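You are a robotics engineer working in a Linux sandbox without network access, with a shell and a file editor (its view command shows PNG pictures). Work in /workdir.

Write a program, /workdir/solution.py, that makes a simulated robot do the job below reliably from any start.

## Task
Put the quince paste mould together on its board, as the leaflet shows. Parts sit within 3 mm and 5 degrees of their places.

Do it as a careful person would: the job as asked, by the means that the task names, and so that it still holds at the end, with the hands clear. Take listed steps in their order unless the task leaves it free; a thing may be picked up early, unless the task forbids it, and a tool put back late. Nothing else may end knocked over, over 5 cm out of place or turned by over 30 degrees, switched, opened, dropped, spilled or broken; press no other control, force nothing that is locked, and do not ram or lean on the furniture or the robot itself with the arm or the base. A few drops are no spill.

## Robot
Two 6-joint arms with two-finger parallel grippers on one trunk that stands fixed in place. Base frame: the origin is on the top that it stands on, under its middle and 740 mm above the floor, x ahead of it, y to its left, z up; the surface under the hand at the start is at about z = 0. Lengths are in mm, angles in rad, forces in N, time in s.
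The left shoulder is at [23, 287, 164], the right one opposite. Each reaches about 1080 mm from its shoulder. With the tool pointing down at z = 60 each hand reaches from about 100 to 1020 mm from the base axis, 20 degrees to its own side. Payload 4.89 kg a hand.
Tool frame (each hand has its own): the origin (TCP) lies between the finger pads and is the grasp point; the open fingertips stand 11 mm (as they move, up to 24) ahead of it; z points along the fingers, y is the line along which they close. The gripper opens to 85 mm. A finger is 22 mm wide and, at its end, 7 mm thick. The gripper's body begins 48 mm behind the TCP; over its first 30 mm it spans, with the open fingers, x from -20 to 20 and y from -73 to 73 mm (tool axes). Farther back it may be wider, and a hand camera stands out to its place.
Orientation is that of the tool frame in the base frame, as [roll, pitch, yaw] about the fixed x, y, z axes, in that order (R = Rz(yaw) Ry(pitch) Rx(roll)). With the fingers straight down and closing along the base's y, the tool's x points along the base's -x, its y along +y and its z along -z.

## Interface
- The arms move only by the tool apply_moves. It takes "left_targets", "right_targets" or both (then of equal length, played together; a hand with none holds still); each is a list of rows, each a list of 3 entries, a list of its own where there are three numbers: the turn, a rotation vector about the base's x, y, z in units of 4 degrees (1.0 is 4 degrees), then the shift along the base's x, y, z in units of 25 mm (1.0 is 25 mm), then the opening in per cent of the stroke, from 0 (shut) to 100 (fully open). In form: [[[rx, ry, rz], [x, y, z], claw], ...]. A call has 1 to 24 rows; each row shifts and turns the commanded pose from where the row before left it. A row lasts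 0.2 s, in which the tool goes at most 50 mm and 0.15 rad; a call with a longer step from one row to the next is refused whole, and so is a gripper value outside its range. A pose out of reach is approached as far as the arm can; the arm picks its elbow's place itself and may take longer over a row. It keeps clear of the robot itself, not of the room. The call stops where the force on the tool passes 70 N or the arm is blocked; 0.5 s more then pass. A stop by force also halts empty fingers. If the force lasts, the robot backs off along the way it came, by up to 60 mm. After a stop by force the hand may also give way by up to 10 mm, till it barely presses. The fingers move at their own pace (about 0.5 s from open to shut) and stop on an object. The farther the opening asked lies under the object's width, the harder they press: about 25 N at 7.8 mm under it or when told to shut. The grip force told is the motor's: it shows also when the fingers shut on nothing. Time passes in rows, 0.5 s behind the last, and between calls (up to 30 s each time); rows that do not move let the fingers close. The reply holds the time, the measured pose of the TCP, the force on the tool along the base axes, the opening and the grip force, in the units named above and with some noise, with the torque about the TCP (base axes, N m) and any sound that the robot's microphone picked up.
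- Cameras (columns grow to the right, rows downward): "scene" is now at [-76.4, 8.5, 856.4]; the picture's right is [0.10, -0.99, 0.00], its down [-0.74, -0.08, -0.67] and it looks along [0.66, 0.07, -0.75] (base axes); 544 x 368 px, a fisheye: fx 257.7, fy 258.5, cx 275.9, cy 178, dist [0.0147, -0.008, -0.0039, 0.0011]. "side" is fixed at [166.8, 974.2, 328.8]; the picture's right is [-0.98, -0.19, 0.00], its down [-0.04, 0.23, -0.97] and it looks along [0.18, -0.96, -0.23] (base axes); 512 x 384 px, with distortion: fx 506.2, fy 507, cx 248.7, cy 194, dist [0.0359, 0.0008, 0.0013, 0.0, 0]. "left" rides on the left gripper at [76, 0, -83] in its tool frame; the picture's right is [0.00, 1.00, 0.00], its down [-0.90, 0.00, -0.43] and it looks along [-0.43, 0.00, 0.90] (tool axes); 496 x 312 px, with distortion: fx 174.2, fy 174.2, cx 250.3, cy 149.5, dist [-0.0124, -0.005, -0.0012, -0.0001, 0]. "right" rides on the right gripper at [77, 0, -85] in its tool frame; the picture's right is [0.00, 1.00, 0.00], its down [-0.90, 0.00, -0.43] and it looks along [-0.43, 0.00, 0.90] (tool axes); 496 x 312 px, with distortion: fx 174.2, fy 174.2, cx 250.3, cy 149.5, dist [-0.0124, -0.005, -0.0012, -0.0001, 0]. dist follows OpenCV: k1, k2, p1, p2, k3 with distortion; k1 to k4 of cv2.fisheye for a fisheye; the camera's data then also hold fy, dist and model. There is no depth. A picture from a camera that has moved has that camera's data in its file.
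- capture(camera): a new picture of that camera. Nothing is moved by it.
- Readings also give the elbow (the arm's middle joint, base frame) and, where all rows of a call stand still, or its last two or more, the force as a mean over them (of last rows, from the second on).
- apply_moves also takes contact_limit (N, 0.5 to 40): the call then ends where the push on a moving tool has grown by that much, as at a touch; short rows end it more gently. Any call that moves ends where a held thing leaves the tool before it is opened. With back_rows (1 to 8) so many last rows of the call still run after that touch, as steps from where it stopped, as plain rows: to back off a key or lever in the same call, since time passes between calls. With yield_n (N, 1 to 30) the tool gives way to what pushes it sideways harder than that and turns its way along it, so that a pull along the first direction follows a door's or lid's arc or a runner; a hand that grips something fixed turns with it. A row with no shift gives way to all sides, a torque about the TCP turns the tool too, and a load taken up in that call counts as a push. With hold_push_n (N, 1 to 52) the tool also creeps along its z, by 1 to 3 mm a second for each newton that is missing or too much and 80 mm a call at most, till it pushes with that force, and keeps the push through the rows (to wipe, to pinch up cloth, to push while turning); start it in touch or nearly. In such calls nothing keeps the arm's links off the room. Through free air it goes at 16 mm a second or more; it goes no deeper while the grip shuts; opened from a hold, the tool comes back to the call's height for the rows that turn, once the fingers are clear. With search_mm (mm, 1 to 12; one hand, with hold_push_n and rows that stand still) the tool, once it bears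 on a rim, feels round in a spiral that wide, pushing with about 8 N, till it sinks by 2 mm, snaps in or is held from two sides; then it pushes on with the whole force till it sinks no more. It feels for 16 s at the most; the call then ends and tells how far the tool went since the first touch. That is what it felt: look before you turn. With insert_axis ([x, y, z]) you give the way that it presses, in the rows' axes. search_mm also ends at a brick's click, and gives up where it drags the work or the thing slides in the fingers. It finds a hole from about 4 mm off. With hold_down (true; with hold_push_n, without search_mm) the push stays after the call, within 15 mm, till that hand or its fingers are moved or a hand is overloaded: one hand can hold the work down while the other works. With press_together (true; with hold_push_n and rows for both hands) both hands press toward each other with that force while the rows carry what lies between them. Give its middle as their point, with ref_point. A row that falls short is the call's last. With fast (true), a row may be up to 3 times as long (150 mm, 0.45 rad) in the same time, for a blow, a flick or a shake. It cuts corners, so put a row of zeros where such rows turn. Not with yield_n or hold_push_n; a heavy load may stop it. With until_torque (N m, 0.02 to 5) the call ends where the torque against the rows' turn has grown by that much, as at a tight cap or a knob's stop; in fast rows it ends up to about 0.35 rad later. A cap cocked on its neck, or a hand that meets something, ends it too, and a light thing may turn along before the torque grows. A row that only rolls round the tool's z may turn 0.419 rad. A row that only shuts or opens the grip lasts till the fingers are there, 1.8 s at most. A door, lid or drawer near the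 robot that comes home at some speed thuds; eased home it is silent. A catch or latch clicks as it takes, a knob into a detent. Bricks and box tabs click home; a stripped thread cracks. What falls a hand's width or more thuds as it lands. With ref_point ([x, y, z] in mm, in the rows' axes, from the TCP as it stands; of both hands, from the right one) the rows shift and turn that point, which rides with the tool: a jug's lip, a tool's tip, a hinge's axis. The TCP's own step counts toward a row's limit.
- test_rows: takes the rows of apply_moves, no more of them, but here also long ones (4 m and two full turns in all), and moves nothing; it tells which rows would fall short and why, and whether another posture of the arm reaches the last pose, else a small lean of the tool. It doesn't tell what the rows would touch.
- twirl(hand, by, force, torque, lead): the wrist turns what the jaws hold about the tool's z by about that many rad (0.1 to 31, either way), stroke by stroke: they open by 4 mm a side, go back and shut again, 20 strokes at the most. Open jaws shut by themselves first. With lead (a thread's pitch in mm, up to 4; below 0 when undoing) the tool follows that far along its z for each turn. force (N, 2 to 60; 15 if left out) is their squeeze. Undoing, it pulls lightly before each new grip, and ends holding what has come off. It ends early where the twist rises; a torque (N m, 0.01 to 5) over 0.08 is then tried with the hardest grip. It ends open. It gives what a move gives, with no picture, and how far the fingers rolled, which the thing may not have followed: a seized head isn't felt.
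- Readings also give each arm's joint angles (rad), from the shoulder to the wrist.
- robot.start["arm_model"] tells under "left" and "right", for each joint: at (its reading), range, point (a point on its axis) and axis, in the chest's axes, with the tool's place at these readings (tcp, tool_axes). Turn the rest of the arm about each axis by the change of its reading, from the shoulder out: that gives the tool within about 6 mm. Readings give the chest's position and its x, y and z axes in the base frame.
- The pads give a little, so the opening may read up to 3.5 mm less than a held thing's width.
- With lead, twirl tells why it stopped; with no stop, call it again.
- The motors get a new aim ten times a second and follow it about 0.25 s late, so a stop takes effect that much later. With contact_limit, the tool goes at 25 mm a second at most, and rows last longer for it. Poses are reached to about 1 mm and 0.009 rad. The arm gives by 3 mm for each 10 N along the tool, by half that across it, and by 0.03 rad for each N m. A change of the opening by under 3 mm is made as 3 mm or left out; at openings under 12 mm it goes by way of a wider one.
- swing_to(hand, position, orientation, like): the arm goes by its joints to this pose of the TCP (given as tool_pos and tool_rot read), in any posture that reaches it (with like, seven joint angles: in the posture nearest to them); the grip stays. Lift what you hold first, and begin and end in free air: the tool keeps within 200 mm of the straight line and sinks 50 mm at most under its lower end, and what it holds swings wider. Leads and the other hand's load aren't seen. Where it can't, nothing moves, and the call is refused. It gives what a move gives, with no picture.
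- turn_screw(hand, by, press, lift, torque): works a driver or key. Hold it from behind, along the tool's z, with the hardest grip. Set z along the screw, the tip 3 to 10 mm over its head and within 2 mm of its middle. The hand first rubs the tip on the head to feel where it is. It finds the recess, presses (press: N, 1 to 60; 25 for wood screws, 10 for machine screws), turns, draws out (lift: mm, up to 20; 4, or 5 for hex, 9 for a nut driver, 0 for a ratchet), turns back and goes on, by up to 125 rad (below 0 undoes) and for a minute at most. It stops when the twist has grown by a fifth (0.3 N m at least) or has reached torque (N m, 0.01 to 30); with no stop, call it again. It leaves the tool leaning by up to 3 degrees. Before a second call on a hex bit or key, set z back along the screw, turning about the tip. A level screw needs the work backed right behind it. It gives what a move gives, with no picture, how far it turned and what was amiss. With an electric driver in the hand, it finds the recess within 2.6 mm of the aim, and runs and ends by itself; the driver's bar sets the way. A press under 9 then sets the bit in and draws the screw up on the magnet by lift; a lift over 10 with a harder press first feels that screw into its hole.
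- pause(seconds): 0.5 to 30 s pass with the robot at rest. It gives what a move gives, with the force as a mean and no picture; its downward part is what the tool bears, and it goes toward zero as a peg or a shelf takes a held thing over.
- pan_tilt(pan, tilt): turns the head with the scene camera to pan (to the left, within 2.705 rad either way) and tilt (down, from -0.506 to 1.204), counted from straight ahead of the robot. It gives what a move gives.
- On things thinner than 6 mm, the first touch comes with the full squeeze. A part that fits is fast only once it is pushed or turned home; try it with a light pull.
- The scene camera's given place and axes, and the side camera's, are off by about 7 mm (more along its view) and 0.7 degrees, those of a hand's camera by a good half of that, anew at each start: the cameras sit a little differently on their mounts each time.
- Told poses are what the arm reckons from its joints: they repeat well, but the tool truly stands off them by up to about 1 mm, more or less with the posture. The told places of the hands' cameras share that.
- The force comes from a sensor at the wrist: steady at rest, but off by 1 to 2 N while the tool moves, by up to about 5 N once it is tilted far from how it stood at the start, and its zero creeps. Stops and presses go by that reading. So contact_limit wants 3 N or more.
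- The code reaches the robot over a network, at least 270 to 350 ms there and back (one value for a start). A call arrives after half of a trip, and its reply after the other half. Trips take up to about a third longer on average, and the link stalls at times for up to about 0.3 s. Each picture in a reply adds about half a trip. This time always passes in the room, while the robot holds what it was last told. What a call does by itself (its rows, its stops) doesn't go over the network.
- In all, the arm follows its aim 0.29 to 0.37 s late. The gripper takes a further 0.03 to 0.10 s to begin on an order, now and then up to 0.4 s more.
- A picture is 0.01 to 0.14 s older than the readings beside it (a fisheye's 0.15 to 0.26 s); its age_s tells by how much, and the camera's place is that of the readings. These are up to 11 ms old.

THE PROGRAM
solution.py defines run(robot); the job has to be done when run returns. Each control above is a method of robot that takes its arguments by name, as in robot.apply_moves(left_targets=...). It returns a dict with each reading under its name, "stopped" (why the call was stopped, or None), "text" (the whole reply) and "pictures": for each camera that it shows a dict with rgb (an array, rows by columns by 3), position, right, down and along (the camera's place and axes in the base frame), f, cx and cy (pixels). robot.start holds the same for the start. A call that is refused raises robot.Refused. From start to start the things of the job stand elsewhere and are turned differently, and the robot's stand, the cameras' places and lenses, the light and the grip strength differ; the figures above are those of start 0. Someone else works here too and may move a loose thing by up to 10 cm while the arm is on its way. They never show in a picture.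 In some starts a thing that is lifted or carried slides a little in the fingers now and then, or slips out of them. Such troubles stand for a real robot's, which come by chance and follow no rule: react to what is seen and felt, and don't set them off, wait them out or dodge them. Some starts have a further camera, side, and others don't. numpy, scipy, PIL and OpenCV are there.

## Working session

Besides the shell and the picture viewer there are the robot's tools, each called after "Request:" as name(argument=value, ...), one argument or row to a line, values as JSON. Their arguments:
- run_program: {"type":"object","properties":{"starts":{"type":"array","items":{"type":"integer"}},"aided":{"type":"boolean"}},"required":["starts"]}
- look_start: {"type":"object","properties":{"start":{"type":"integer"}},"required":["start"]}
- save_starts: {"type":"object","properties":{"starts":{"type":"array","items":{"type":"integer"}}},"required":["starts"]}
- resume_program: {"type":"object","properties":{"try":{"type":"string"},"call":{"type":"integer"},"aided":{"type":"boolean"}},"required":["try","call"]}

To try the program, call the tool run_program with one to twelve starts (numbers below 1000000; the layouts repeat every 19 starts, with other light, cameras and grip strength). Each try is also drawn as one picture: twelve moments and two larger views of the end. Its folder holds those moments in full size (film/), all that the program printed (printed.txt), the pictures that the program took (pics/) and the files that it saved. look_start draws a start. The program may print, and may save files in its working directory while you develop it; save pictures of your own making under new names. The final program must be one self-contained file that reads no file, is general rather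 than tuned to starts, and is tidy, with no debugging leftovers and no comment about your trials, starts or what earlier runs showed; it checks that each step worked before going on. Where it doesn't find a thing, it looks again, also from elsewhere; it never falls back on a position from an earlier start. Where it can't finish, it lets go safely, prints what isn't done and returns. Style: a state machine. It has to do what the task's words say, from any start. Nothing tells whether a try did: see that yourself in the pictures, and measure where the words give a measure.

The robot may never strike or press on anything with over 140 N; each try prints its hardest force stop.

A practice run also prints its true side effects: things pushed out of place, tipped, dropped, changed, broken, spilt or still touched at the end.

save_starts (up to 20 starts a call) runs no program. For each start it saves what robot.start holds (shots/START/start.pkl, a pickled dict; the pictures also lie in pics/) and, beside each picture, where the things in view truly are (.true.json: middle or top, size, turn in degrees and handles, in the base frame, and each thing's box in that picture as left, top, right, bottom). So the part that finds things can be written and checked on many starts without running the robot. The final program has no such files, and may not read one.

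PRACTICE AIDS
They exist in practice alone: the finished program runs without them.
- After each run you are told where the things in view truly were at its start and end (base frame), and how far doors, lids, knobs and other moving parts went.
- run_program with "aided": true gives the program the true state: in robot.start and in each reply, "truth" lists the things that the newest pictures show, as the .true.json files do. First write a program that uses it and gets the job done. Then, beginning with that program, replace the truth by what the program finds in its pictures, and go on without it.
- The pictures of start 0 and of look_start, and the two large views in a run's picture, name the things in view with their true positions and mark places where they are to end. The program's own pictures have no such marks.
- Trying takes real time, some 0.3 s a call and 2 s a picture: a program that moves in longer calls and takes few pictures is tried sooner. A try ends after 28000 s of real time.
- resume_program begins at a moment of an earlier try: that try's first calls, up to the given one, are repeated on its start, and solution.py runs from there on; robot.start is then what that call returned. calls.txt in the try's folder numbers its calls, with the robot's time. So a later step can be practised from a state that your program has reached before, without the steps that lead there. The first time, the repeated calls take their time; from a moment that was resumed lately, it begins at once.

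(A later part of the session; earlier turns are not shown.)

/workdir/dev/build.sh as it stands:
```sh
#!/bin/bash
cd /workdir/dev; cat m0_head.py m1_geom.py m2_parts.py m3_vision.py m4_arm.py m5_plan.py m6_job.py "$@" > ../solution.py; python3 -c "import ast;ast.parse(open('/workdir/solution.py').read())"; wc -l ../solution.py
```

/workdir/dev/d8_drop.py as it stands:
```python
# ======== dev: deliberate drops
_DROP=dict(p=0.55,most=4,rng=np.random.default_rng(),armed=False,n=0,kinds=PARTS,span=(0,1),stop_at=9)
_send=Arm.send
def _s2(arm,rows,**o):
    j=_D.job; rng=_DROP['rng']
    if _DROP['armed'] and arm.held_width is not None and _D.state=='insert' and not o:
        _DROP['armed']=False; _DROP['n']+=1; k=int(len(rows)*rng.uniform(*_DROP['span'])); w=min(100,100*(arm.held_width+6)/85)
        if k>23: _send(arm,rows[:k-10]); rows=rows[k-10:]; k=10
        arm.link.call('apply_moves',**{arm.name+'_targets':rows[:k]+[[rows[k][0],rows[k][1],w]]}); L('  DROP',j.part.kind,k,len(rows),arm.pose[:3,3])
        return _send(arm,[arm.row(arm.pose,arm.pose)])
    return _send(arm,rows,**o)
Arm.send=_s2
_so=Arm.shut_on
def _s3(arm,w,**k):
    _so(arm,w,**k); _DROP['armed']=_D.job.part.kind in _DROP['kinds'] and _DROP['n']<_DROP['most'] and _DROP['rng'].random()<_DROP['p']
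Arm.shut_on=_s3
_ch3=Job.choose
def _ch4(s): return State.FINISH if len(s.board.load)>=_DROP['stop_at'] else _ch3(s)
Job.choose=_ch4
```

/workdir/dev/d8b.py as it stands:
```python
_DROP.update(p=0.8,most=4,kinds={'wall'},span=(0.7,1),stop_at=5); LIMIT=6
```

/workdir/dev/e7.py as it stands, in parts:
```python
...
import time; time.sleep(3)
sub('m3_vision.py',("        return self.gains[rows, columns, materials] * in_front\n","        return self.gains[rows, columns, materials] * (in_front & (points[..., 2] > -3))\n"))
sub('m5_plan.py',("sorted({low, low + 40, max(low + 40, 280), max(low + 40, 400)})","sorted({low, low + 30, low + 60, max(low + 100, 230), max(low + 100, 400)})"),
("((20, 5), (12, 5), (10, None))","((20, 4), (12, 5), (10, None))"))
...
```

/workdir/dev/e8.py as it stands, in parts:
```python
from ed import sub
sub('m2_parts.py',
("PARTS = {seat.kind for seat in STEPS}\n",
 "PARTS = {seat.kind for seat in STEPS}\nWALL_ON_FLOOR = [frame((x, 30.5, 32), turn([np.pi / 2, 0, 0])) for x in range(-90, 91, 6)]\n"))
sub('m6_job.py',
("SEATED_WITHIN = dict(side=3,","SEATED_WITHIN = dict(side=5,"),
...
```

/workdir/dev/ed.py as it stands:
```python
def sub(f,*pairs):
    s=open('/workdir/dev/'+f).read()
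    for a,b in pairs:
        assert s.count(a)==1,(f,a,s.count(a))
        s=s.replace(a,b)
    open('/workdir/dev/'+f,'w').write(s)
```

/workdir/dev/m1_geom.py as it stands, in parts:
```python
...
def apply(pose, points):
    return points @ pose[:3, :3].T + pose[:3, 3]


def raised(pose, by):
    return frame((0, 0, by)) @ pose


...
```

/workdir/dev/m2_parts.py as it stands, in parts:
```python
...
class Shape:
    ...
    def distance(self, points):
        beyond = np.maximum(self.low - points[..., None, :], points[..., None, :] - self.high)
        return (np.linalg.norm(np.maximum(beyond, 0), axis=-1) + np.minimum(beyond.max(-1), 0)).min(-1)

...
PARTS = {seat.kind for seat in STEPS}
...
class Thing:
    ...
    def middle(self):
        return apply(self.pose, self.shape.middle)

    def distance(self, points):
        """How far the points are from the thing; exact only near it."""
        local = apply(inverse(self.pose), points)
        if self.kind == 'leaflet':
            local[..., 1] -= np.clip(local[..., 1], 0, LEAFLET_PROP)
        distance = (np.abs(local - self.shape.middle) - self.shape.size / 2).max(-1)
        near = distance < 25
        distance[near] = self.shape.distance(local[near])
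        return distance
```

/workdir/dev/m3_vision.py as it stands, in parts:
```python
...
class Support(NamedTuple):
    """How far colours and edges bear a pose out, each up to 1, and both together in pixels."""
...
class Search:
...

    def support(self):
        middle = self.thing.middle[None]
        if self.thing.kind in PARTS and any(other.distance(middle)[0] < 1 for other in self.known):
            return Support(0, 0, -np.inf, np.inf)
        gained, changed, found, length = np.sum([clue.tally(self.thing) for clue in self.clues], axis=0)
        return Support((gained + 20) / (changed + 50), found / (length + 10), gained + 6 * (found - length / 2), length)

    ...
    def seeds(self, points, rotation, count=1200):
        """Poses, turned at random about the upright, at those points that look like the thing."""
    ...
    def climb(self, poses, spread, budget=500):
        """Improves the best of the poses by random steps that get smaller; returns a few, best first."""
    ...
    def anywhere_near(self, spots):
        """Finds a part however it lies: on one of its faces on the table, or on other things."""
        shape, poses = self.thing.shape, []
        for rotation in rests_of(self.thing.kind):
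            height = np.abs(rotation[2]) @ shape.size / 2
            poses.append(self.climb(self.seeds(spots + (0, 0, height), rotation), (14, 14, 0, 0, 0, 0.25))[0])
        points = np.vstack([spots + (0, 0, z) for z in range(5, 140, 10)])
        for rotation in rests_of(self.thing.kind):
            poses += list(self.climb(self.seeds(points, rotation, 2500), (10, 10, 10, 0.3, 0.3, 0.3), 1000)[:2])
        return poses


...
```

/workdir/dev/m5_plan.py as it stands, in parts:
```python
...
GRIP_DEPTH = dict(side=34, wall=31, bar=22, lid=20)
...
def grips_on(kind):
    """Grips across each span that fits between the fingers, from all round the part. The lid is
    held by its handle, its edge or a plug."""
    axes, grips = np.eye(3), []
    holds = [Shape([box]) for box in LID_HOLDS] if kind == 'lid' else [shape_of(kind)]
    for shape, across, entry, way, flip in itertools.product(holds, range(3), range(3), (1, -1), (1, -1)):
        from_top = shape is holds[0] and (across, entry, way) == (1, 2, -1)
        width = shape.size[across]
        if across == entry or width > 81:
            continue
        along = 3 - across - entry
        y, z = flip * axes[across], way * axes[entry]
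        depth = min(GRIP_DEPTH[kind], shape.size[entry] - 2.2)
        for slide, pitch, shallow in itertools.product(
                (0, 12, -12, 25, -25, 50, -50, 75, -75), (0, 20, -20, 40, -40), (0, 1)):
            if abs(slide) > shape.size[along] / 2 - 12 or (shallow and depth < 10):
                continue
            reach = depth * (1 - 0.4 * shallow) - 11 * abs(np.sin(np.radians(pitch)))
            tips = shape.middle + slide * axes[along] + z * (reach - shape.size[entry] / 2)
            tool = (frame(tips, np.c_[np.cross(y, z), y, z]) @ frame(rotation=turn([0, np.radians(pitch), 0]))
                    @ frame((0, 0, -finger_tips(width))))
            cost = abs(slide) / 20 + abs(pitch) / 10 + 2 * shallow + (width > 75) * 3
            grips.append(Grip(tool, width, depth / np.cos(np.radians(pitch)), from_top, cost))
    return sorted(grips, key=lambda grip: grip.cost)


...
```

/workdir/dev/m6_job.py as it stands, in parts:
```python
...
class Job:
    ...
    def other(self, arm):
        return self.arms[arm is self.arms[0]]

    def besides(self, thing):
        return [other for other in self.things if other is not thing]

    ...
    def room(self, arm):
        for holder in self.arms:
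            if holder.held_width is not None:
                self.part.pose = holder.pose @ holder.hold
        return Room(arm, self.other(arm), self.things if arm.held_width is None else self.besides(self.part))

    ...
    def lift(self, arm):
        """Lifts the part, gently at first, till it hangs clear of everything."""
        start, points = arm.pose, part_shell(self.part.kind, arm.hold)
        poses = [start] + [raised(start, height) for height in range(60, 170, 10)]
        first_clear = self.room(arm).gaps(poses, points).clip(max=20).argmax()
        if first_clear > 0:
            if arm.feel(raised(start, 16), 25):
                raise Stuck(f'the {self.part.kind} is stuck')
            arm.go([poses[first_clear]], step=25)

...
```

```bash
cd /workdir; for r in 029_start134 029_start139 029_start144; do echo == $r; grep -E "HITCH|DROP|HAND_OVER|DRAG|no plan|lowered|n=4 |shut|go failed|plan " runs/$r/log.txt | awk '$1>230' | cut -c1-230; done
```

```text
== 029_start134
248   plan left 3.5 top True w 8.0 [  0.    0.   54.4   0.  180.    0. ] tilt 0 lean 0
264   plan left 3.0 top True w 8.0 [  0.    0.   54.4   0.  180.    0. ] tilt 0 lean 0
276   shut 8.0 [-0.1, -0.2, -0.4]
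284   DROP wall 18 22 [302.6 -86.8 165.9]
286 HITCH Slipped('the left hand has lost its part') ['insert:1151', 'travel:1535', '_go2:1674', 'go:760', 'play:755', '_s2:1698', 'send:741', 'check_hold:734']
306   wall n=4 v=5 c=0.94 e=0.68 m=1389 x=425 at [318.2 -56.3  49.6] d [   0.2    1.4    0.    -0.6    1.6 -178.3] err [ 4.2  9.7 -8.4] tilt 29
306   plan left 18.9 top False w 8.0 [  47.2    0.     2.8   76.1   -0.  -163.1] tilt 48 lean -9
347   plan left 16.1 top False w 8.0 [  48.1    0.    10.1  103.2   -0.  -147.4] tilt 33 lean -9
370   shut 8.0 [0.9, -2.0, 2.2]
374 HAND_OVER
378 HITCH Slipped('the left hand has lost its part') ['hand_over:1125', 'travel:1535', '_go2:1674', 'go:760', 'play:755', '_s2:1699', 'send:741', 'check_hold:734']
398   wall n=4 v=5 c=0.90 e=0.92 m=8776 x=514 at [294.4 153.2   4.2] d [ -0.1  -0.3   0.1   0.2   1.8 179.4] err [-0.6 -1.8  0.2] tilt 90
398   plan left 12.3 top False w 80.0 [  0.  -10.8  30.5 -69.3 -69.3 -69.3] tilt 4 lean 0
415   plan left 12.3 top False w 80.0 [  0.  -10.8  30.5 -69.3 -69.3 -69.3] tilt 4 lean 0
430   shut 79.6 [-2.5, -0.1, 7.5]
434 HAND_OVER
460   shut 8.0 [-0.6, -5.2, 0.2]
480   DROP wall 10 15 [250.4 -68.5 219.6]
481 HITCH Slipped('the right hand has lost its part') ['insert:1151', 'travel:1535', '_go2:1674', 'go:760', 'play:755', '_s2:1698', 'send:741', 'check_hold:734']
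508   wall n=4 v=5 c=0.87 e=0.94 m=7646 x=618 at [99.8  7.   5.9] d [ 0.3  0.3  0.1 -0.4  0.1  0.6] err [-1.2  1.   1.9] tilt 90
508   plan right 13.4 top False w 61.0 [ 31.3  19.3  30.5  89.  -15.7 -15.7] tilt 16 lean 0
534   plan right 13.5 top False w 61.0 [ 31.3  19.3  30.5  89.  -15.7 -15.7] tilt 17 lean 0
546   shut 0.0 [1.0, -3.8, 18.7]
548 HITCH Hitch('the right hand has missed its part') ['pick:1116', '_s3:1703', 'shut_on:784']
568   wall n=4 v=3 c=0.87 e=0.95 m=5328 x=406 at [99.5  0.1  4.7] d [   0.     0.3   61.    -0.8 -179.9   -0. ] err [-0.5  1.1  0.7] tilt 90
584   plan left 14.0 top False w 61.0 [ 31.3  19.3  30.5  89.  -15.7 -15.7] tilt 18 lean 0
595   plan left 13.5 top False w 61.0 [ 31.3  19.3  30.5  89.  -15.7 -15.7] tilt 17 lean 0
606   shut 61.2 [0.3, 0.2, 0.4]
606 HAND_OVER
606 HITCH Hitch('the hands cannot meet') ['hand_over:1136']
663   wall n=4 v=3 c=0.89 e=0.95 m=5354 x=405 at [98.8 -1.2  3.7] d [   0.2    0.3   60.9   -1.1 -179.8    0.7] err [-1.2 -0.2 -0.3] tilt 90
663   plan left 15.0 top False w 61.0 [-31.3 -19.3  30.5  20.5 116.4 116.4] tilt 18 lean 0
690   plan right 15.5 top False w 61.0 [  31.3   19.3   30.5  -20.5 -116.4  116.4] tilt 20 lean 0
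690   plan left 15.0 top False w 61.0 [  31.3   19.3   30.5  -20.5 -116.4  116.4] tilt 20 lean 0
704   plan left 15.0 top False w 61.0 [-31.3 -19.3  30.5  20.5 116.4 116.4] tilt 18 lean 0
716   shut 61.2 [0.2, 0.7, 0.9]
716 HAND_OVER
716 HITCH Hitch('the hands cannot meet') ['hand_over:1136']
772   wall n=4 v=3 c=0.89 e=0.93 m=5418 x=444 at [98.5 -1.4  2.9] d [  -0.1    0.9   61.3   -0.9 -180.     1. ] err [-1.5 -0.4 -1.1] tilt 90
789   plan right 15.5 top False w 61.0 [-31.3 -19.3  30.5  20.5 116.4 116.4] tilt 18 lean 0
800   plan right 15.1 top False w 61.0 [-31.3 -19.3  30.5  20.5 116.4 116.4] tilt 19 lean 0
812   shut 61.2 [1.4, -1.3, -2.0]
812 HAND_OVER
812 HITCH Hitch('the hands cannot meet') ['hand_over:1136']
877   wall n=4 v=3 c=0.87 e=0.95 m=5491 x=445 at [98.7 -0.3  4.8] d [ -0.3   0.5   0.1   0.5  -0.5 179.3] err [-0.3  0.7  0.8] tilt 90
877   plan right 16.5 top False w 61.0 [ 31.3 -19.3  30.5 -89.  -15.7  15.7] tilt 18 lean 0
898   plan right 16.5 top False w 61.0 [ 31.3 -19.3  30.5 -89.  -15.7  15.7] tilt 18 lean 0
910   shut 0.0 [-0.2, -1.9, 16.7]
912 HITCH Hitch('the right hand has missed its part') ['pick:1116', '_s3:1703', 'shut_on:784']
932   wall n=4 v=3 c=0.87 e=0.96 m=5470 x=441 at [ 99.  -10.5   3.5] d [   0.1   -0.8    0.     0.2   -0.9 -178.3] err [-1.   0.5 -0.5] tilt 90
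947   plan left 17.1 top False w 61.0 [  31.3   19.3   30.5  -20.5 -116.4  116.4] tilt 22 lean 0
957   plan left 16.6 top False w 61.0 [ 31.3 -19.3  30.5 -89.  -15.7  15.7] tilt 20 lean 0
969   shut 61.2 [-0.4, 0.6, 0.8]
969 HAND_OVER
969 HITCH Hitch('the hands cannot meet') ['hand_over:1136']
== 029_start139
232   plan left 3.0 top True w 8.0 [  0.    0.   54.4   0.  180.    0. ] tilt 0 lean 0
249   plan left 2.5 top True w 8.0 [  0.    0.   54.4   0.  180.    0. ] tilt 0 lean 0
261   shut 8.0 [0.5, 0.1, 0.3]
268   DROP wall 11 12 [211.5   0.5 167. ]
270 HITCH Hitch('the wall sits askew in the fingers') ['insert:1153', 'measure_hold:1384']
273 HITCH Slipped('the left hand has lost its part') ['back_off:1216', 'put_down:1583', 'find_room_for:1600', 'travel:1535', '_go2:1674', 'go:760', 'play:755', '_s2:1699', 'send:741', 'check_hold:734']
300   wall n=4 v=5 c=0.89 e=0.94 m=9501 x=734 at [331.7  63.4   4.1] d [ 0.   0.4 -0.1 -0.1 -0.2  1.6] err [-0.3 -0.6  0.1] tilt 90
329   plan right 13.6 top False w 61.0 [  31.3   19.3   30.5  -20.5 -116.4  116.4] tilt 21 lean 0
344   plan right 13.1 top False w 61.0 [  31.3   19.3   30.5  -20.5 -116.4  116.4] tilt 21 lean 0
361   shut 61.6 [1.5, 0.8, 0.6]
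364 HAND_OVER
395   shut 8.4 [-0.6, 0.9, -0.6]
414   DROP wall 18 26 [245.2  -6.9 180.2]
415 HITCH Slipped('the left hand has lost its part') ['insert:1151', 'travel:1535', '_go2:1674', 'go:760', 'play:755', '_s2:1698', 'send:741', 'check_hold:734']
436   wall n=4 v=5 c=-0.23 e=0.65 m=356 x=405 at [207.4  87.9  31.4] d [  -0.1   -0.3   61.1 -179.7    0.4   -0.3] err [-229.6  233.9   -4.6] tilt 90
491   wall n=4 v=5 c=0.77 e=0.39 m=121 x=35 at [460.1 360.  -14. ] d [  0.1   0.4  60.4 179.7  -0.    0.1] err [ 23.1 506.  -50. ] tilt 90
522   wall n=4 v=5 c=0.58 e=0.43 m=11 x=328 at [479.2 340.1  15.3] d [ 0.1 -2.  -0.9 -0.2 -0.1 -0.1] err [ 42.2 486.1 -20.7] tilt 90
522   plan left 16.1 top False w 61.0 [ 31.3  19.3  30.5  89.  -15.7 -15.7] tilt 22 lean 0
545   plan left 16.1 top False w 61.0 [ 31.3  19.3  30.5  89.  -15.7 -15.7] tilt 21 lean 0
554 HITCH Hitch('the wall is not where it was') ['pick:1111']
576   wall n=4 v=5 c=0.53 e=0.31 m=15 x=50 at [463.3 360.1  -8.5] d [-0.1 -1.  -0.2  0.2  0.  -0.1] err [ 26.3 506.1 -44.5] tilt 90
622   wall n=4 v=5 c=0.61 e=0.65 m=1182 x=290 at [ 421.9 -146.9  -31.2] d [   1.6    0.    61.     0.5 -179.9    0.3] err [-15.1  -0.9 -67.2] tilt 90
622   no plan
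622 DRAG
622 HITCH Hitch('no hand can take the wall') ['drag:1207']
669   wall n=4 v=4 c=0.62 e=0.67 m=930 x=219 at [ 426.4 -147.8  -26.6] d [   0.7    1.1   61.8   -3.9 -179.1   -0.9] err [-10.6  -1.8 -62.6] tilt 90
669   no plan
669 DRAG
669 HITCH Hitch('no hand can take the wall') ['drag:1207']
709   wall n=4 v=4 c=0.69 e=0.77 m=1184 x=224 at [ 447.4 -144.3  -15.5] d [-0.3 -0.2 -0.5 -0.1  0.1 -0.2] err [ 10.4   1.7 -51.5] tilt 90
709   no plan
709 DRAG
709 HITCH Hitch('no hand can take the wall') ['drag:1207']
751   wall n=4 v=4 c=0.72 e=0.63 m=886 x=213 at [ 423.6 -141.5  -20.3] d [  -1.    -1.4   62.1 -180.     3.5   -0.8] err [-13.4   4.5 -56.3] tilt 90
751   no plan
751 DRAG
751 HITCH Hitch('no hand can take the wall') ['drag:1207']
== 029_start144
235   lowered side True [-0.4 -0.3  4.3] slid 2.4
244   plan right 1.6 top True w 8.0 [  0.    0.   54.4 180.    0.    0. ] tilt 0 lean 0
256   plan right 1.6 top True w 8.0 [  0.    0.   54.4 180.    0.    0. ] tilt 0 lean 0
267   shut 8.1 [-0.4, -0.1, 0.4]
287   lowered wall True [-0.2 -0.6 -0.7] slid 0.1
297   plan right 1.8 top True w 8.0 [  0.    0.   54.4 180.    0.    0. ] tilt 0 lean 0
309   plan right 1.8 top True w 8.0 [  0.    0.   54.4 180.    0.    0. ] tilt 0 lean 0
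321   shut 8.1 [-0.4, -0.3, 1.0]
330   DROP wall 18 21 [287.9  78.7 166.2]
331 HITCH Slipped('the right hand has lost its part') ['insert:1151', 'travel:1535', '_go2:1674', 'go:760', 'play:755', '_s2:1698', 'send:741', 'check_hold:734']
358   wall n=4 v=5 c=0.89 e=0.92 m=7708 x=702 at [295.2  82.5  94.2] d [ 0.2  0.7  0.1  0.7 -0.2 -0.1] err [-0.8  0.5  0.2] tilt 90
358   plan right 11.6 top False w 80.0 [  0.   10.8  30.5  69.3 -69.3  69.3] tilt 5 lean 0
387   plan right 11.7 top False w 80.0 [  0.   10.8  30.5  69.3 -69.3  69.3] tilt 5 lean 0
403   shut 79.5 [-1.1, 0.3, 1.2]
406 HAND_OVER
435   shut 8.1 [-0.1, 2.2, 0.5]
448   DROP wall 5 7 [279.6 110.1 174.1]
449 HITCH Slipped('the left hand has lost its part') ['insert:1151', 'travel:1535', '_go2:1674', 'go:760', 'play:755', '_s2:1698', 'send:741', 'check_hold:734']
472   wall n=4 v=5 c=0.73 e=0.56 m=1227 x=166 at [230.7 137.1  32.5] d [-1.  -0.3 -0.2 -0.4  0.9 -0.2] err [-29.3   2.1 -19.5] tilt 90
472   no plan
472 DRAG
472 HITCH Hitch('no hand can take the wall') ['drag:1207']
527   wall n=4 v=5 c=0.95 e=0.83 m=2123 x=506 at [262.7 134.8  52.4] d [  0.7   1.3   0.2   0.5  -3.7 179.5] err [ 2.7 -0.2  0.4] tilt 90
527   plan left 12.4 top False w 61.0 [ 31.3 -19.3  30.5 -89.  -15.7  15.7] tilt 13 lean 0
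556   plan left 12.4 top False w 61.0 [ 31.3 -19.3  30.5 -89.  -15.7  15.7] tilt 13 lean 0
565 HITCH Hitch('the wall is not where it was') ['pick:1111']
596   wall n=4 v=5 c=0.96 e=0.72 m=1698 x=406 at [252.9 134.1  45.6] d [  -2.     1.8   61.2    0.3 -179.6   -3.2] err [-7.1 -0.9 -6.4] tilt 90
618   plan right 14.3 top False w 61.0 [ 31.3  19.3  30.5  89.  -15.7 -15.7] tilt 38 lean 0
635   plan right 13.7 top False w 61.0 [ 31.3  19.3  30.5  89.  -15.7 -15.7] tilt 38 lean 0
648   shut 0.0 [2.9, 3.0, 6.0]
650 HITCH Hitch('the right hand has missed its part') ['pick:1116', '_s3:1703', 'shut_on:784']
678   wall n=4 v=5 c=0.91 e=0.83 m=1919 x=460 at [258.4 108.1  48.5] d [ -0.6  -0.2  61.2  -2.9 179.2   0.4] err [ 0.4  0.1 -0.5] tilt 90
678   no plan
678 DRAG
770   wall n=4 v=5 c=0.95 e=0.68 m=1862 x=387 at [253.6 113.7  47.3] d [  0.3   1.4  -0.2  -1.3  -0.9 178.9] err [-4.4  0.7 -2.7] tilt 90
770   plan right 16.0 top False w 61.0 [-31.3 -19.3  30.5  20.5 116.4 116.4] tilt 23 lean -9
802   plan right 15.9 top False w 61.0 [-31.3 -19.3  30.5  20.5 116.4 116.4] tilt 22 lean -9
821   shut 0.0 [1.1, -2.0, 4.8]
823 HITCH Hitch('the right hand has missed its part') ['pick:1116', '_s3:1703', 'shut_on:784']
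851   wall n=4 v=5 c=0.93 e=0.83 m=2233 x=484 at [255.8 125.7  50.8] d [ -0.6  -0.6  61.1  -0.4 179.9   1.1] err [-0.2  0.7  0.8] tilt 90
851   no plan
851 DRAG
942   wall n=4 v=5 c=0.90 e=0.82 m=2069 x=396 at [256.3 128.   51.4] d [ 0.4  0.1  0.  -0.6 -0.2 -0.3] err [0.3 0.  1.4] tilt 90
942   no plan
942 DRAG
1033   wall n=4 v=5 c=0.90 e=0.61 m=1576 x=256 at [226.6 130.4  35.8] d [   1.9    0.2   60.9 -179.9    0.3    0.4] err [-29.4  -0.6 -14.2] tilt 90
1033   no plan
1033 DRAG
1033 HITCH Hitch('no hand can take the wall') ['drag:1207']
1083   wall n=4 v=5 c=0.46 e=0.79 m=577 x=291 at [255.6 -33.8  32.1] d [   0.6   -0.3   61.2 -179.6    2.    -0.6] err [ -1.4 -85.8 -27.9] tilt 0
1083   no plan
1083 DRAG
1140 HITCH Hitch('the wall is not where it was') ['drag:1201']
```

View /workdir/runs/029_start144/film.png

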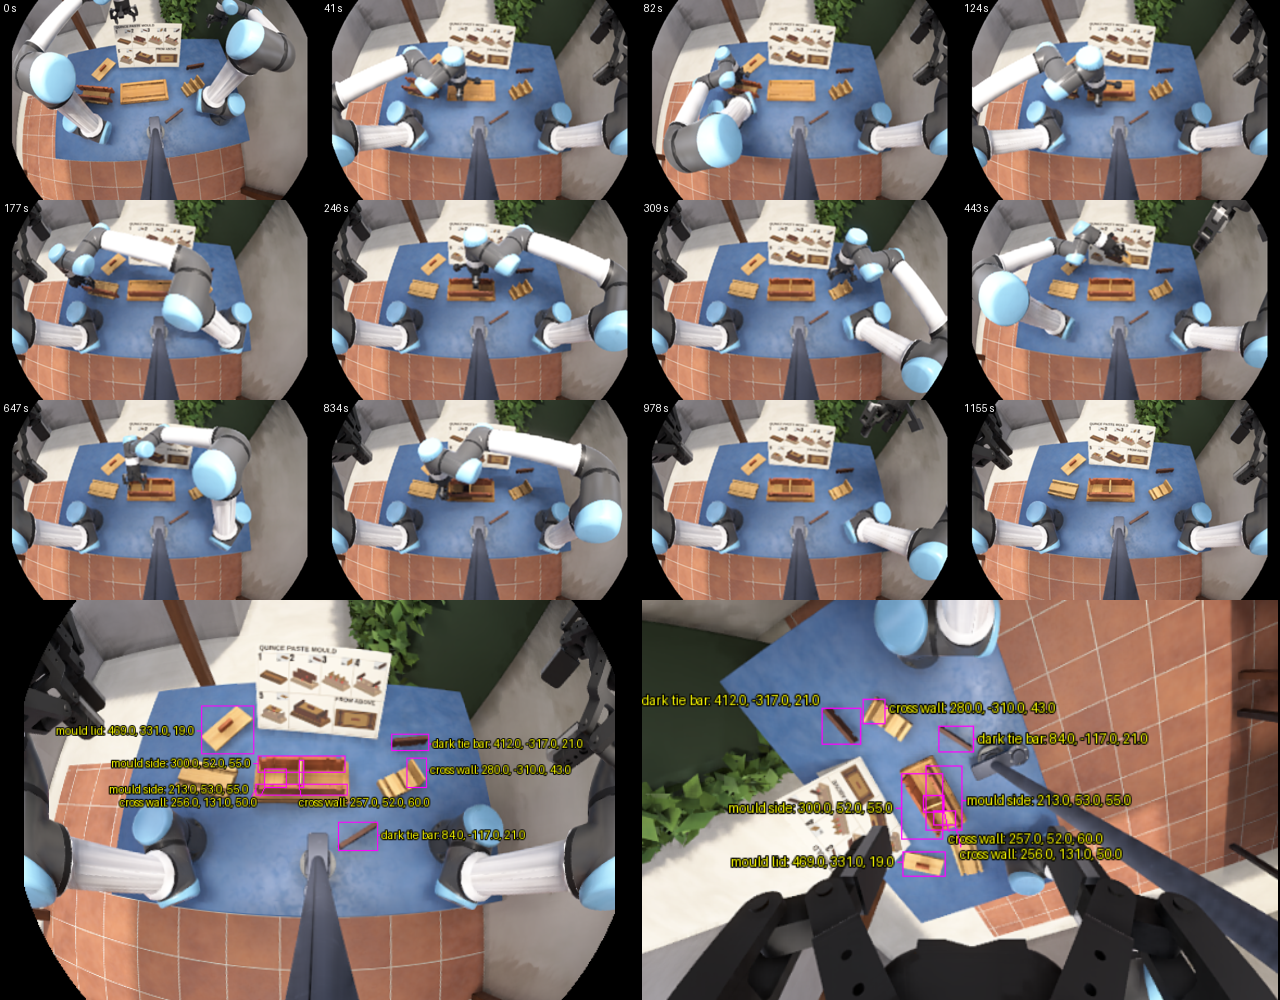

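```bash
cd /workdir/dev; python3 t28.py 029_start144 029_start139 029_start134 029_start133 029_start136 029_start142 2>&1 | tail -20
cat > e9.py <<'EOF'
from ed import sub
sub('m2_parts.py',
("""        distance[near] = self.shape.distance(local[near])
        return distance
""","""        distance[near] = self.shape.distance(local[near])
        return distance


def clearance(points, things):
    \"\"\"How far the points are from the table and the things.\"\"\"
    return np.min([points[..., 2]] + [thing.distance(points) for thing in things], axis=0)
"""))
sub('m3_vision.py',
("""        middle = self.thing.middle[None]
        if self.thing.kind in PARTS and any(other.distance(middle)[0] < 1 for other in self.known):
            return Support(0, 0, -np.inf, np.inf)
""","""        if self.thing.kind in PARTS and not self.fits(self.thing.pose):
            return Support(0, 0, -np.inf, np.inf)
"""),
("""    def support(self):
""","""    def fits(self, pose):
        \"\"\"Whether there is room for the thing at this pose, give or take a few millimetres.\"\"\"
        shape = self.thing.shape
        gaps = clearance(apply(pose, np.vstack([shape.middle, shape.centres])), self.known)
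        return gaps[0] > 1 and (gaps < -3.5).mean() < 0.08

    def support(self):
"""),
("""            poses += list(self.climb(self.seeds(points, rotation, 2500), (10, 10, 10, 0.3, 0.3, 0.3), 1000)[:2])
""","""            found = self.climb(self.seeds(points, rotation, 2500), (10, 10, 10, 0.3, 0.3, 0.3), 1000)
            poses += list(found[:2]) + list(filter(self.fits, found[2:]))[:2]
"""))
sub('m6_job.py',
("""        poses = [start] + [raised(start, height) for height in range(60, 170, 10)]
        first_clear = self.room(arm).gaps(poses, points).clip(max=20).argmax()
""","""        poses = [start] + [raised(start, height) for height in range(60, 170, 10)]
        first_clear = np.argmax([clearance(apply(pose, points), self.besides(self.part)).min(initial=20)
                                 for pose in poses])
"""))
sub('m5_plan.py',
("""        depth = min(GRIP_DEPTH[kind], shape.size[entry] - 2.2)
        for slide, pitch, shallow in itertools.product(
                (0, 12, -12, 25, -25, 50, -50, 75, -75), (0, 20, -20, 40, -40), (0, 1)):
            if abs(slide) > shape.size[along] / 2 - 12 or (shallow and depth < 10):
                continue
            reach = depth * (1 - 0.4 * shallow) - 11 * abs(np.sin(np.radians(pitch)))
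""","""        full = min(GRIP_DEPTH[kind], shape.size[entry] - 2.2)
        depths = (full, 0.6 * full) if full > 15 else (full + 12, full)
        for slide, pitch, shallow in itertools.product(
                (0, 12, -12, 25, -25, 50, -50, 75, -75), (0, 20, -20, 40, -40), (0, 1)):
            if abs(slide) > shape.size[along] / 2 - 12:
                continue
            depth = max(full, depths[shallow])
            reach = depths[shallow] - 11 * abs(np.sin(np.radians(pitch)))
"""))
EOF
python3 e9.py;  python3 t28.py 029_start144 029_start139 029_start134 029_start133 029_start136 029_start142 2>&1 | tail -20
```

```text
Traceback (most recent call last):
  File "/workdir/dev/t28.py", line 21, in <module>
    t=time.time(); ok=j.locate(part,views,np.mean([apply(tool(c),np.array([35.,0,0])) for c in cs[:1]],0)); s=j.search_for(part,views).support()
                      ~~~~~~~~^^^^^^^^^^^^^^^^^^^^^^^^^^^^^^^^^^^^^^^^^^^^^^^^^^^^^^^^^^^^^^^^^^^^^^^^^^^^
  File "<string>", line 1401, in locate
  File "<string>", line 233, in distance
  File "<string>", line 67, in apply
ValueError: matmul: Input operand 1 has a mismatch in its core dimension 0, with gufunc signature (n?,k),(k,m?)->(n?,m?) (size 3 is different from 4)
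Traceback (most recent call last):
  File "/workdir/dev/t28.py", line 21, in <module>
    t=time.time(); ok=j.locate(part,views,np.mean([apply(tool(c),np.array([35.,0,0])) for c in cs[:1]],0)); s=j.search_for(part,views).support()
                      ~~~~~~~~^^^^^^^^^^^^^^^^^^^^^^^^^^^^^^^^^^^^^^^^^^^^^^^^^^^^^^^^^^^^^^^^^^^^^^^^^^^^
  File "<string>", line 1414, in locate
  File "<string>", line 233, in distance
  File "<string>", line 67, in apply
ValueError: matmul: Input operand 1 has a mismatch in its core dimension 0, with gufunc signature (n?,k),(k,m?)->(n?,m?) (size 3 is different from 4)
```

```bash
cd /workdir/dev; sed -i 's/for c in cs\[:1\]\],0))/for c in cs[:1]],0)[:2])/' t28.py; (python3 t28.py 029_start144 029_start139 029_start134 > /tmp/a.txt 2>&1 &  python3 t28.py 029_start133 029_start136 029_start142 > /tmp/b.txt 2>&1; wait); cat /tmp/a.txt /tmp/b.txt
```

```text
029_start144 1 45 wall True c=0.62 e=0.81 m=2133 [262.4 134.5  55.5] err [ 2.4 -0.5  3.5] 19
029_start144 3 58 wall True c=0.76 e=0.53 m=1068 [243.  140.   43.9] err [-17.    5.   -8.1] 19
029_start144 9 94 wall True c=0.46 e=0.79 m=577 [255.6 -33.8  32.1] err [  -0.4 -164.8  -17.9] 23
029_start139 1 35 wall False c=-0.23 e=0.65 m=356 [207.4  87.9  31.4] err [-229.6  233.9   -4.6] 24
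029_start139 2 41 wall False c=0.40 e=0.00 m=0 [ 194.8 -264.4   42.5] err [-242.2 -118.4    6.5] 19
029_start139 3 47 wall False c=0.00 e=0.00 m=-inf [479.8 340.5  14.5] err [ 42.8 486.5 -21.5] 18
029_start139 4 55 wall False c=0.40 e=0.00 m=0 [211.9  -0.7  58.5] err [-225.1  145.3   22.5] 14
029_start139 5 61 wall False c=0.40 e=0.00 m=0 [211.3  79.3  58.5] err [-225.7  225.3   22.5] 15
029_start139 6 66 wall False c=0.35 e=0.27 m=-81 [ 441.7 -137.8   40.4] err [4.7 8.2 4.4] 17
029_start139 7 70 wall False c=0.28 e=0.38 m=9 [211.3  78.1  57.9] err [-225.7  224.1   21.9] 12
029_start139 8 74 wall False c=-0.77 e=0.45 m=-505 [211.   81.3  59.7] err [-226.   227.3   23.7] 13
11 bad of 27
029_start133 1 39 wall True c=0.76 e=0.84 m=1630 [355.3 -14.   53. ] err [-2.7 -1.   3. ] 20
1 bad of 22
```

```bash
cd /workdir/dev; sed -i 's/k=int(len(rows)\*rng.uniform(\*_DROP\[.span.\]))/k=int((len(rows)-2)*rng.uniform(*_DROP["span"]))/' d8_drop.py; echo "_DROP.update(p=0.75,most=4,kinds={'bar','lid'},span=(0.2,1),stop_at=9); LIMIT=7" > d8b.py; ./build.sh d7_dev.py d8_drop.py d8b.py
```

```text
1722 ../solution.py
```

Request:
run_program(
  starts=[145,146,147,148,149,150,151,153],
  aided=true,
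)

```text
start 145: the program ran to its end; ended at 1033 s after 633 calls; force stops 0; side effects: none; picture: runs/030_start145/film.png
truly, at the start (base frame, mm): mould side middle [339.0, 265.0, 47.0], turned -86.0 degrees; mould side middle [276.0, 261.0, 47.0], turned 94.0 degrees; cross wall middle [231.0, -259.0, 43.0], turned 31.0 degrees; cross wall middle [258.0, -302.0, 43.0], turned 31.0 degrees; cross wall middle [284.0, -345.0, 43.0], turned 31.0 degrees; dark tie bar middle [221.0, -130.0, 21.0], turned 118.0 degrees; dark tie bar middle [418.0, -407.0, 21.0], turned -38.0 degrees; mould lid middle [636.0, 284.0, 19.0], turned 130.0 degrees; leaflet middle [559.0, -98.0, 133.0], turned -93.0 degrees; mould board middle [360.0, -50.0, 17.0], turned -90.0 degrees
truly, at the end (base frame, mm): mould side middle [402.0, -50.0, 55.0], turned -90.0 degrees; mould side middle [319.0, -50.0, 55.0], turned 90.0 degrees; cross wall middle [361.0, -50.0, 59.0], turned 0.0 degrees; cross wall middle [361.0, 30.0, 59.0], turned 0.0 degrees; cross wall middle [361.0, -130.0, 59.0], turned 0.0 degrees; dark tie bar middle [360.0, 62.0, 87.0], turned 0.0 degrees; dark tie bar middle [361.0, -163.0, 87.0], turned 180.0 degrees; mould lid middle [361.0, -51.0, 103.0], turned 90.0 degrees
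INSERT: the right hand has lost its part
INSERT: the right hand has lost its part
INSERT: the left hand has lost its part
INSERT: the right hand has lost its part
PICK: the bar is not where it was
The mould is together.

start 146: the program ran to its end; ended at 1011 s after 718 calls; force stops 0; side effects: none; picture: runs/030_start146/film.png
truly, at the start (base frame, mm): mould side middle [280.0, 213.0, 47.0], turned -94.0 degrees; mould side middle [217.0, 218.0, 47.0], turned 86.0 degrees; cross wall middle [285.0, -296.0, 43.0], turned -4.0 degrees; cross wall middle [282.0, -346.0, 43.0], turned -4.0 degrees; cross wall middle [278.0, -396.0, 43.0], turned -4.0 degrees; dark tie bar middle [169.0, -299.0, 21.0], turned 133.0 degrees; dark tie bar middle [308.0, -507.0, 21.0], turned 53.0 degrees; mould lid middle [421.0, 215.0, 19.0], turned -167.0 degrees; mould board middle [310.0, -100.0, 17.0], turned -90.0 degrees; leaflet middle [582.0, -208.0, 133.0], turned -86.0 degrees; long rack middle [249.0, 216.0, 13.0], turned -94.0 degrees
truly, at the end (base frame, mm): mould side middle [352.0, -99.0, 55.0], turned -90.0 degrees; mould side middle [269.0, -99.0, 55.0], turned 90.0 degrees; cross wall middle [311.0, -99.0, 59.0], turned 0.0 degrees; cross wall middle [311.0, -179.0, 59.0], turned 0.0 degrees; cross wall middle [311.0, -20.0, 59.0], turned 0.0 degrees; dark tie bar middle [311.0, 13.0, 87.0], turned -180.0 degrees; dark tie bar middle [310.0, -212.0, 87.0], turned 180.0 degrees; mould lid middle [311.0, -100.0, 103.0], turned 90.0 degrees
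INSERT: the left hand has lost its part
INSERT: the left hand has lost its part
INSERT: the right hand has lost its part
INSERT: the left hand has lost its part
The mould is together.

start 147: the program ran to its end; ended at 1016 s after 600 calls; force stops 0; side effects: none; picture: runs/030_start147/film.png
truly, at the start (base frame, mm): mould side middle [382.0, 316.0, 47.0], turned -83.0 degrees; mould side middle [319.0, 308.0, 47.0], turned 97.0 degrees; cross wall middle [235.0, -203.0, 43.0], turned 34.0 degrees; cross wall middle [262.0, -245.0, 43.0], turned 34.0 degrees; cross wall middle [290.0, -286.0, 43.0], turned 34.0 degrees; dark tie bar middle [433.0, -96.0, 21.0], turned 62.0 degrees; dark tie bar middle [445.0, -294.0, 21.0], turned 132.0 degrees; mould lid middle [535.0, 305.0, 19.0], turned -108.0 degrees; leaflet middle [634.0, -50.0, 133.0], turned -90.0 degrees; short rack middle [262.0, -245.0, 13.0], turned 34.0 degrees; mould board middle [310.0, 0.0, 17.0], turned -90.0 degrees
truly, at the end (base frame, mm): mould side middle [269.0, 1.0, 55.0], turned 90.0 degrees; mould side middle [352.0, 1.0, 55.0], turned -90.0 degrees; cross wall middle [310.0, 0.0, 59.0], turned 180.0 degrees; cross wall middle [310.0, -79.0, 59.0], turned 0.0 degrees; cross wall middle [310.0, 81.0, 59.0], turned 0.0 degrees; dark tie bar middle [310.0, -111.0, 87.0], turned 0.0 degrees; dark tie bar middle [310.0, 113.0, 87.0], turned -180.0 degrees; mould lid middle [311.0, 0.0, 103.0], turned 90.0 degrees
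INSERT: the right hand has lost its part
INSERT: the left hand has lost its part
INSERT: the left hand has lost its part
INSERT: the right hand has lost its part
The mould is together.

start 148: the program ran to its end; ended at 1604 s after 1801 calls; force stops 0; side effects: none; picture: runs/030_start148/film.png
truly, at the start (base frame, mm): mould side middle [333.0, 369.0, 47.0], turned -119.0 degrees; mould side middle [277.0, 400.0, 47.0], turned 61.0 degrees; cross wall middle [178.0, -206.0, 43.0], turned 36.0 degrees; cross wall middle [208.0, -246.0, 43.0], turned 36.0 degrees; cross wall middle [238.0, -287.0, 43.0], turned 36.0 degrees; dark tie bar middle [568.0, -295.0, 21.0], turned 34.0 degrees; dark tie bar middle [471.0, -243.0, 21.0], turned -74.0 degrees; mould lid middle [522.0, 378.0, 19.0], turned 38.0 degrees; leaflet middle [650.0, -7.0, 133.0], turned -97.0 degrees; mould board middle [360.0, 50.0, 17.0], turned -90.0 degrees
truly, at the end (base frame, mm): 
INSERT: the left hand has lost its part
HAND_OVER: the left hand has lost its part
INSERT: the right hand has lost its part
INSERT: the right hand has lost its part
PICK: the bar is not where it was
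INSERT: the left hand has lost its part
HAND_OVER: the hands cannot meet
HAND_OVER: the hands cannot meet
HAND_OVER: the hands cannot meet
HAND_OVER: the hands cannot meet
HAND_OVER: the left hand fell short
SEARCH: the left hand has no clear way
While letting go: the left hand has no clear way
Not in place: bar, bar, lid

start 149: the program ran to its end; ended at 1041 s after 656 calls; force stops 0; side effects: none; picture: runs/030_start149/film.png
truly, at the start (base frame, mm): mould side middle [344.0, 350.0, 47.0], turned -100.0 degrees; mould side middle [281.0, 360.0, 47.0], turned 80.0 degrees; cross wall middle [179.0, -226.0, 43.0], turned 11.0 degrees; cross wall middle [189.0, -275.0, 43.0], turned 11.0 degrees; cross wall middle [199.0, -325.0, 43.0], turned 11.0 degrees; dark tie bar middle [430.0, -107.0, 21.0], turned 73.0 degrees; dark tie bar middle [372.0, -249.0, 21.0], turned -137.0 degrees; mould lid middle [501.0, 356.0, 19.0], turned 151.0 degrees; leaflet middle [618.0, -37.0, 133.0], turned -89.0 degrees; mould board middle [310.0, 0.0, 17.0], turned -90.0 degrees; short rack middle [189.0, -275.0, 13.0], turned 11.0 degrees
truly, at the end (base frame, mm): mould side middle [268.0, 0.0, 55.0], turned 90.0 degrees; mould side middle [352.0, 0.0, 55.0], turned -90.0 degrees; cross wall middle [310.0, 0.0, 59.0], turned 0.0 degrees; cross wall middle [310.0, 80.0, 59.0], turned 0.0 degrees; cross wall middle [310.0, -81.0, 59.0], turned -180.0 degrees; dark tie bar middle [310.0, 112.0, 87.0], turned 0.0 degrees; dark tie bar middle [311.0, -112.0, 87.0], turned 180.0 degrees; mould lid middle [311.0, -1.0, 103.0], turned 90.0 degrees
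INSERT: the left hand has lost its part
INSERT: the right hand has lost its part
INSERT: the right hand has lost its part
INSERT: the left hand has lost its part
INSERT: the board is not where it was
The mould is together.

start 150: the program ran to its end; ended at 973 s after 610 calls; force stops 0; side effects: mould yoke0 was dropped, not set down; picture: runs/030_start150/film.png
truly, at the start (base frame, mm): mould side middle [379.0, 384.0, 47.0], turned -109.0 degrees; mould side middle [319.0, 405.0, 47.0], turned 71.0 degrees; cross wall middle [217.0, -150.0, 43.0], turned -2.0 degrees; cross wall middle [215.0, -200.0, 43.0], turned -2.0 degrees; cross wall middle [213.0, -249.0, 43.0], turned -2.0 degrees; dark tie bar middle [389.0, -132.0, 21.0], turned 178.0 degrees; dark tie bar middle [342.0, -311.0, 21.0], turned -66.0 degrees; mould lid middle [548.0, 402.0, 19.0], turned 3.0 degrees; leaflet middle [658.0, -24.0, 133.0], turned -84.0 degrees; mould board middle [360.0, 50.0, 17.0], turned -90.0 degrees; short rack middle [215.0, -200.0, 13.0], turned -2.0 degrees
truly, at the end (base frame, mm): mould side middle [319.0, 51.0, 55.0], turned 90.0 degrees; mould side middle [402.0, 51.0, 55.0], turned -90.0 degrees; cross wall middle [360.0, 50.0, 59.0], turned 0.0 degrees; cross wall middle [360.0, -30.0, 59.0], turned 0.0 degrees; cross wall middle [360.0, 131.0, 59.0], turned 0.0 degrees; dark tie bar middle [360.0, 163.0, 87.0], turned -180.0 degrees; dark tie bar middle [361.0, -62.0, 87.0], turned 0.0 degrees; mould lid middle [361.0, 50.0, 103.0], turned -90.0 degrees
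INSERT: the right hand has lost its part
INSERT: the left hand has lost its part
INSERT: the right hand has lost its part
INSERT: the left hand has lost its part
The mould is together.

start 151: the program ran to its end; ended at 958 s after 639 calls; force stops 0; side effects: none; picture: runs/030_start151/film.png
truly, at the start (base frame, mm): mould side middle [251.0, 273.0, 47.0], turned -78.0 degrees; mould side middle [189.0, 259.0, 47.0], turned 102.0 degrees; cross wall middle [207.0, -327.0, 43.0], turned 16.0 degrees; cross wall middle [220.0, -375.0, 43.0], turned 16.0 degrees; cross wall middle [234.0, -423.0, 43.0], turned 16.0 degrees; dark tie bar middle [410.0, -441.0, 21.0], turned 53.0 degrees; dark tie bar middle [154.0, -140.0, 21.0], turned 88.0 degrees; mould lid middle [422.0, 324.0, 19.0], turned 174.0 degrees; leaflet middle [553.0, -106.0, 133.0], turned -96.0 degrees; mould board middle [310.0, -50.0, 17.0], turned -90.0 degrees; short rack middle [220.0, -375.0, 13.0], turned 16.0 degrees
truly, at the end (base frame, mm): mould side middle [269.0, -50.0, 55.0], turned 90.0 degrees; mould side middle [352.0, -50.0, 55.0], turned -90.0 degrees; cross wall middle [311.0, -50.0, 59.0], turned -180.0 degrees; cross wall middle [311.0, 30.0, 59.0], turned -180.0 degrees; cross wall middle [311.0, -130.0, 59.0], turned -180.0 degrees; dark tie bar middle [311.0, -162.0, 87.0], turned -180.0 degrees; dark tie bar middle [310.0, 62.0, 87.0], turned -180.0 degrees; mould lid middle [310.0, -50.0, 103.0], turned 90.0 degrees
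INSERT: the right hand has lost its part
INSERT: the left hand has lost its part
INSERT: the bar sits askew in the fingers
INSERT: the right hand has lost its part
INSERT: the right hand has lost its part
The mould is together.

start 153: the program ran to its end; ended at 1063 s after 634 calls; force stops 0; side effects: none; picture: runs/030_start153/film.png
truly, at the start (base frame, mm): mould side middle [298.0, 294.0, 47.0], turned -105.0 degrees; mould side middle [236.0, 310.0, 47.0], turned 75.0 degrees; cross wall middle [181.0, -303.0, 43.0], turned 21.0 degrees; cross wall middle [199.0, -349.0, 43.0], turned 21.0 degrees; cross wall middle [216.0, -396.0, 43.0], turned 21.0 degrees; dark tie bar middle [412.0, -67.0, 21.0], turned 97.0 degrees; dark tie bar middle [353.0, -433.0, 21.0], turned -32.0 degrees; mould lid middle [584.0, 285.0, 19.0], turned -82.0 degrees; leaflet middle [607.0, -152.0, 133.0], turned -91.0 degrees; mould board middle [310.0, -50.0, 17.0], turned -90.0 degrees
truly, at the end (base frame, mm): mould side middle [268.0, -48.0, 55.0], turned 90.0 degrees; mould side middle [351.0, -48.0, 55.0], turned -90.0 degrees; cross wall middle [310.0, -49.0, 59.0], turned 180.0 degrees; cross wall middle [310.0, 32.0, 59.0], turned 180.0 degrees; cross wall middle [310.0, -128.0, 59.0], turned 180.0 degrees; dark tie bar middle [309.0, -160.0, 87.0], turned 180.0 degrees; dark tie bar middle [310.0, 64.0, 87.0], turned 0.0 degrees; mould lid middle [310.0, -48.0, 103.0], turned -90.0 degrees
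INSERT: the right hand has lost its part
INSERT: the left hand has lost its part
INSERT: the left hand has lost its part
INSERT: the right hand has lost its part
The mould is together.
```

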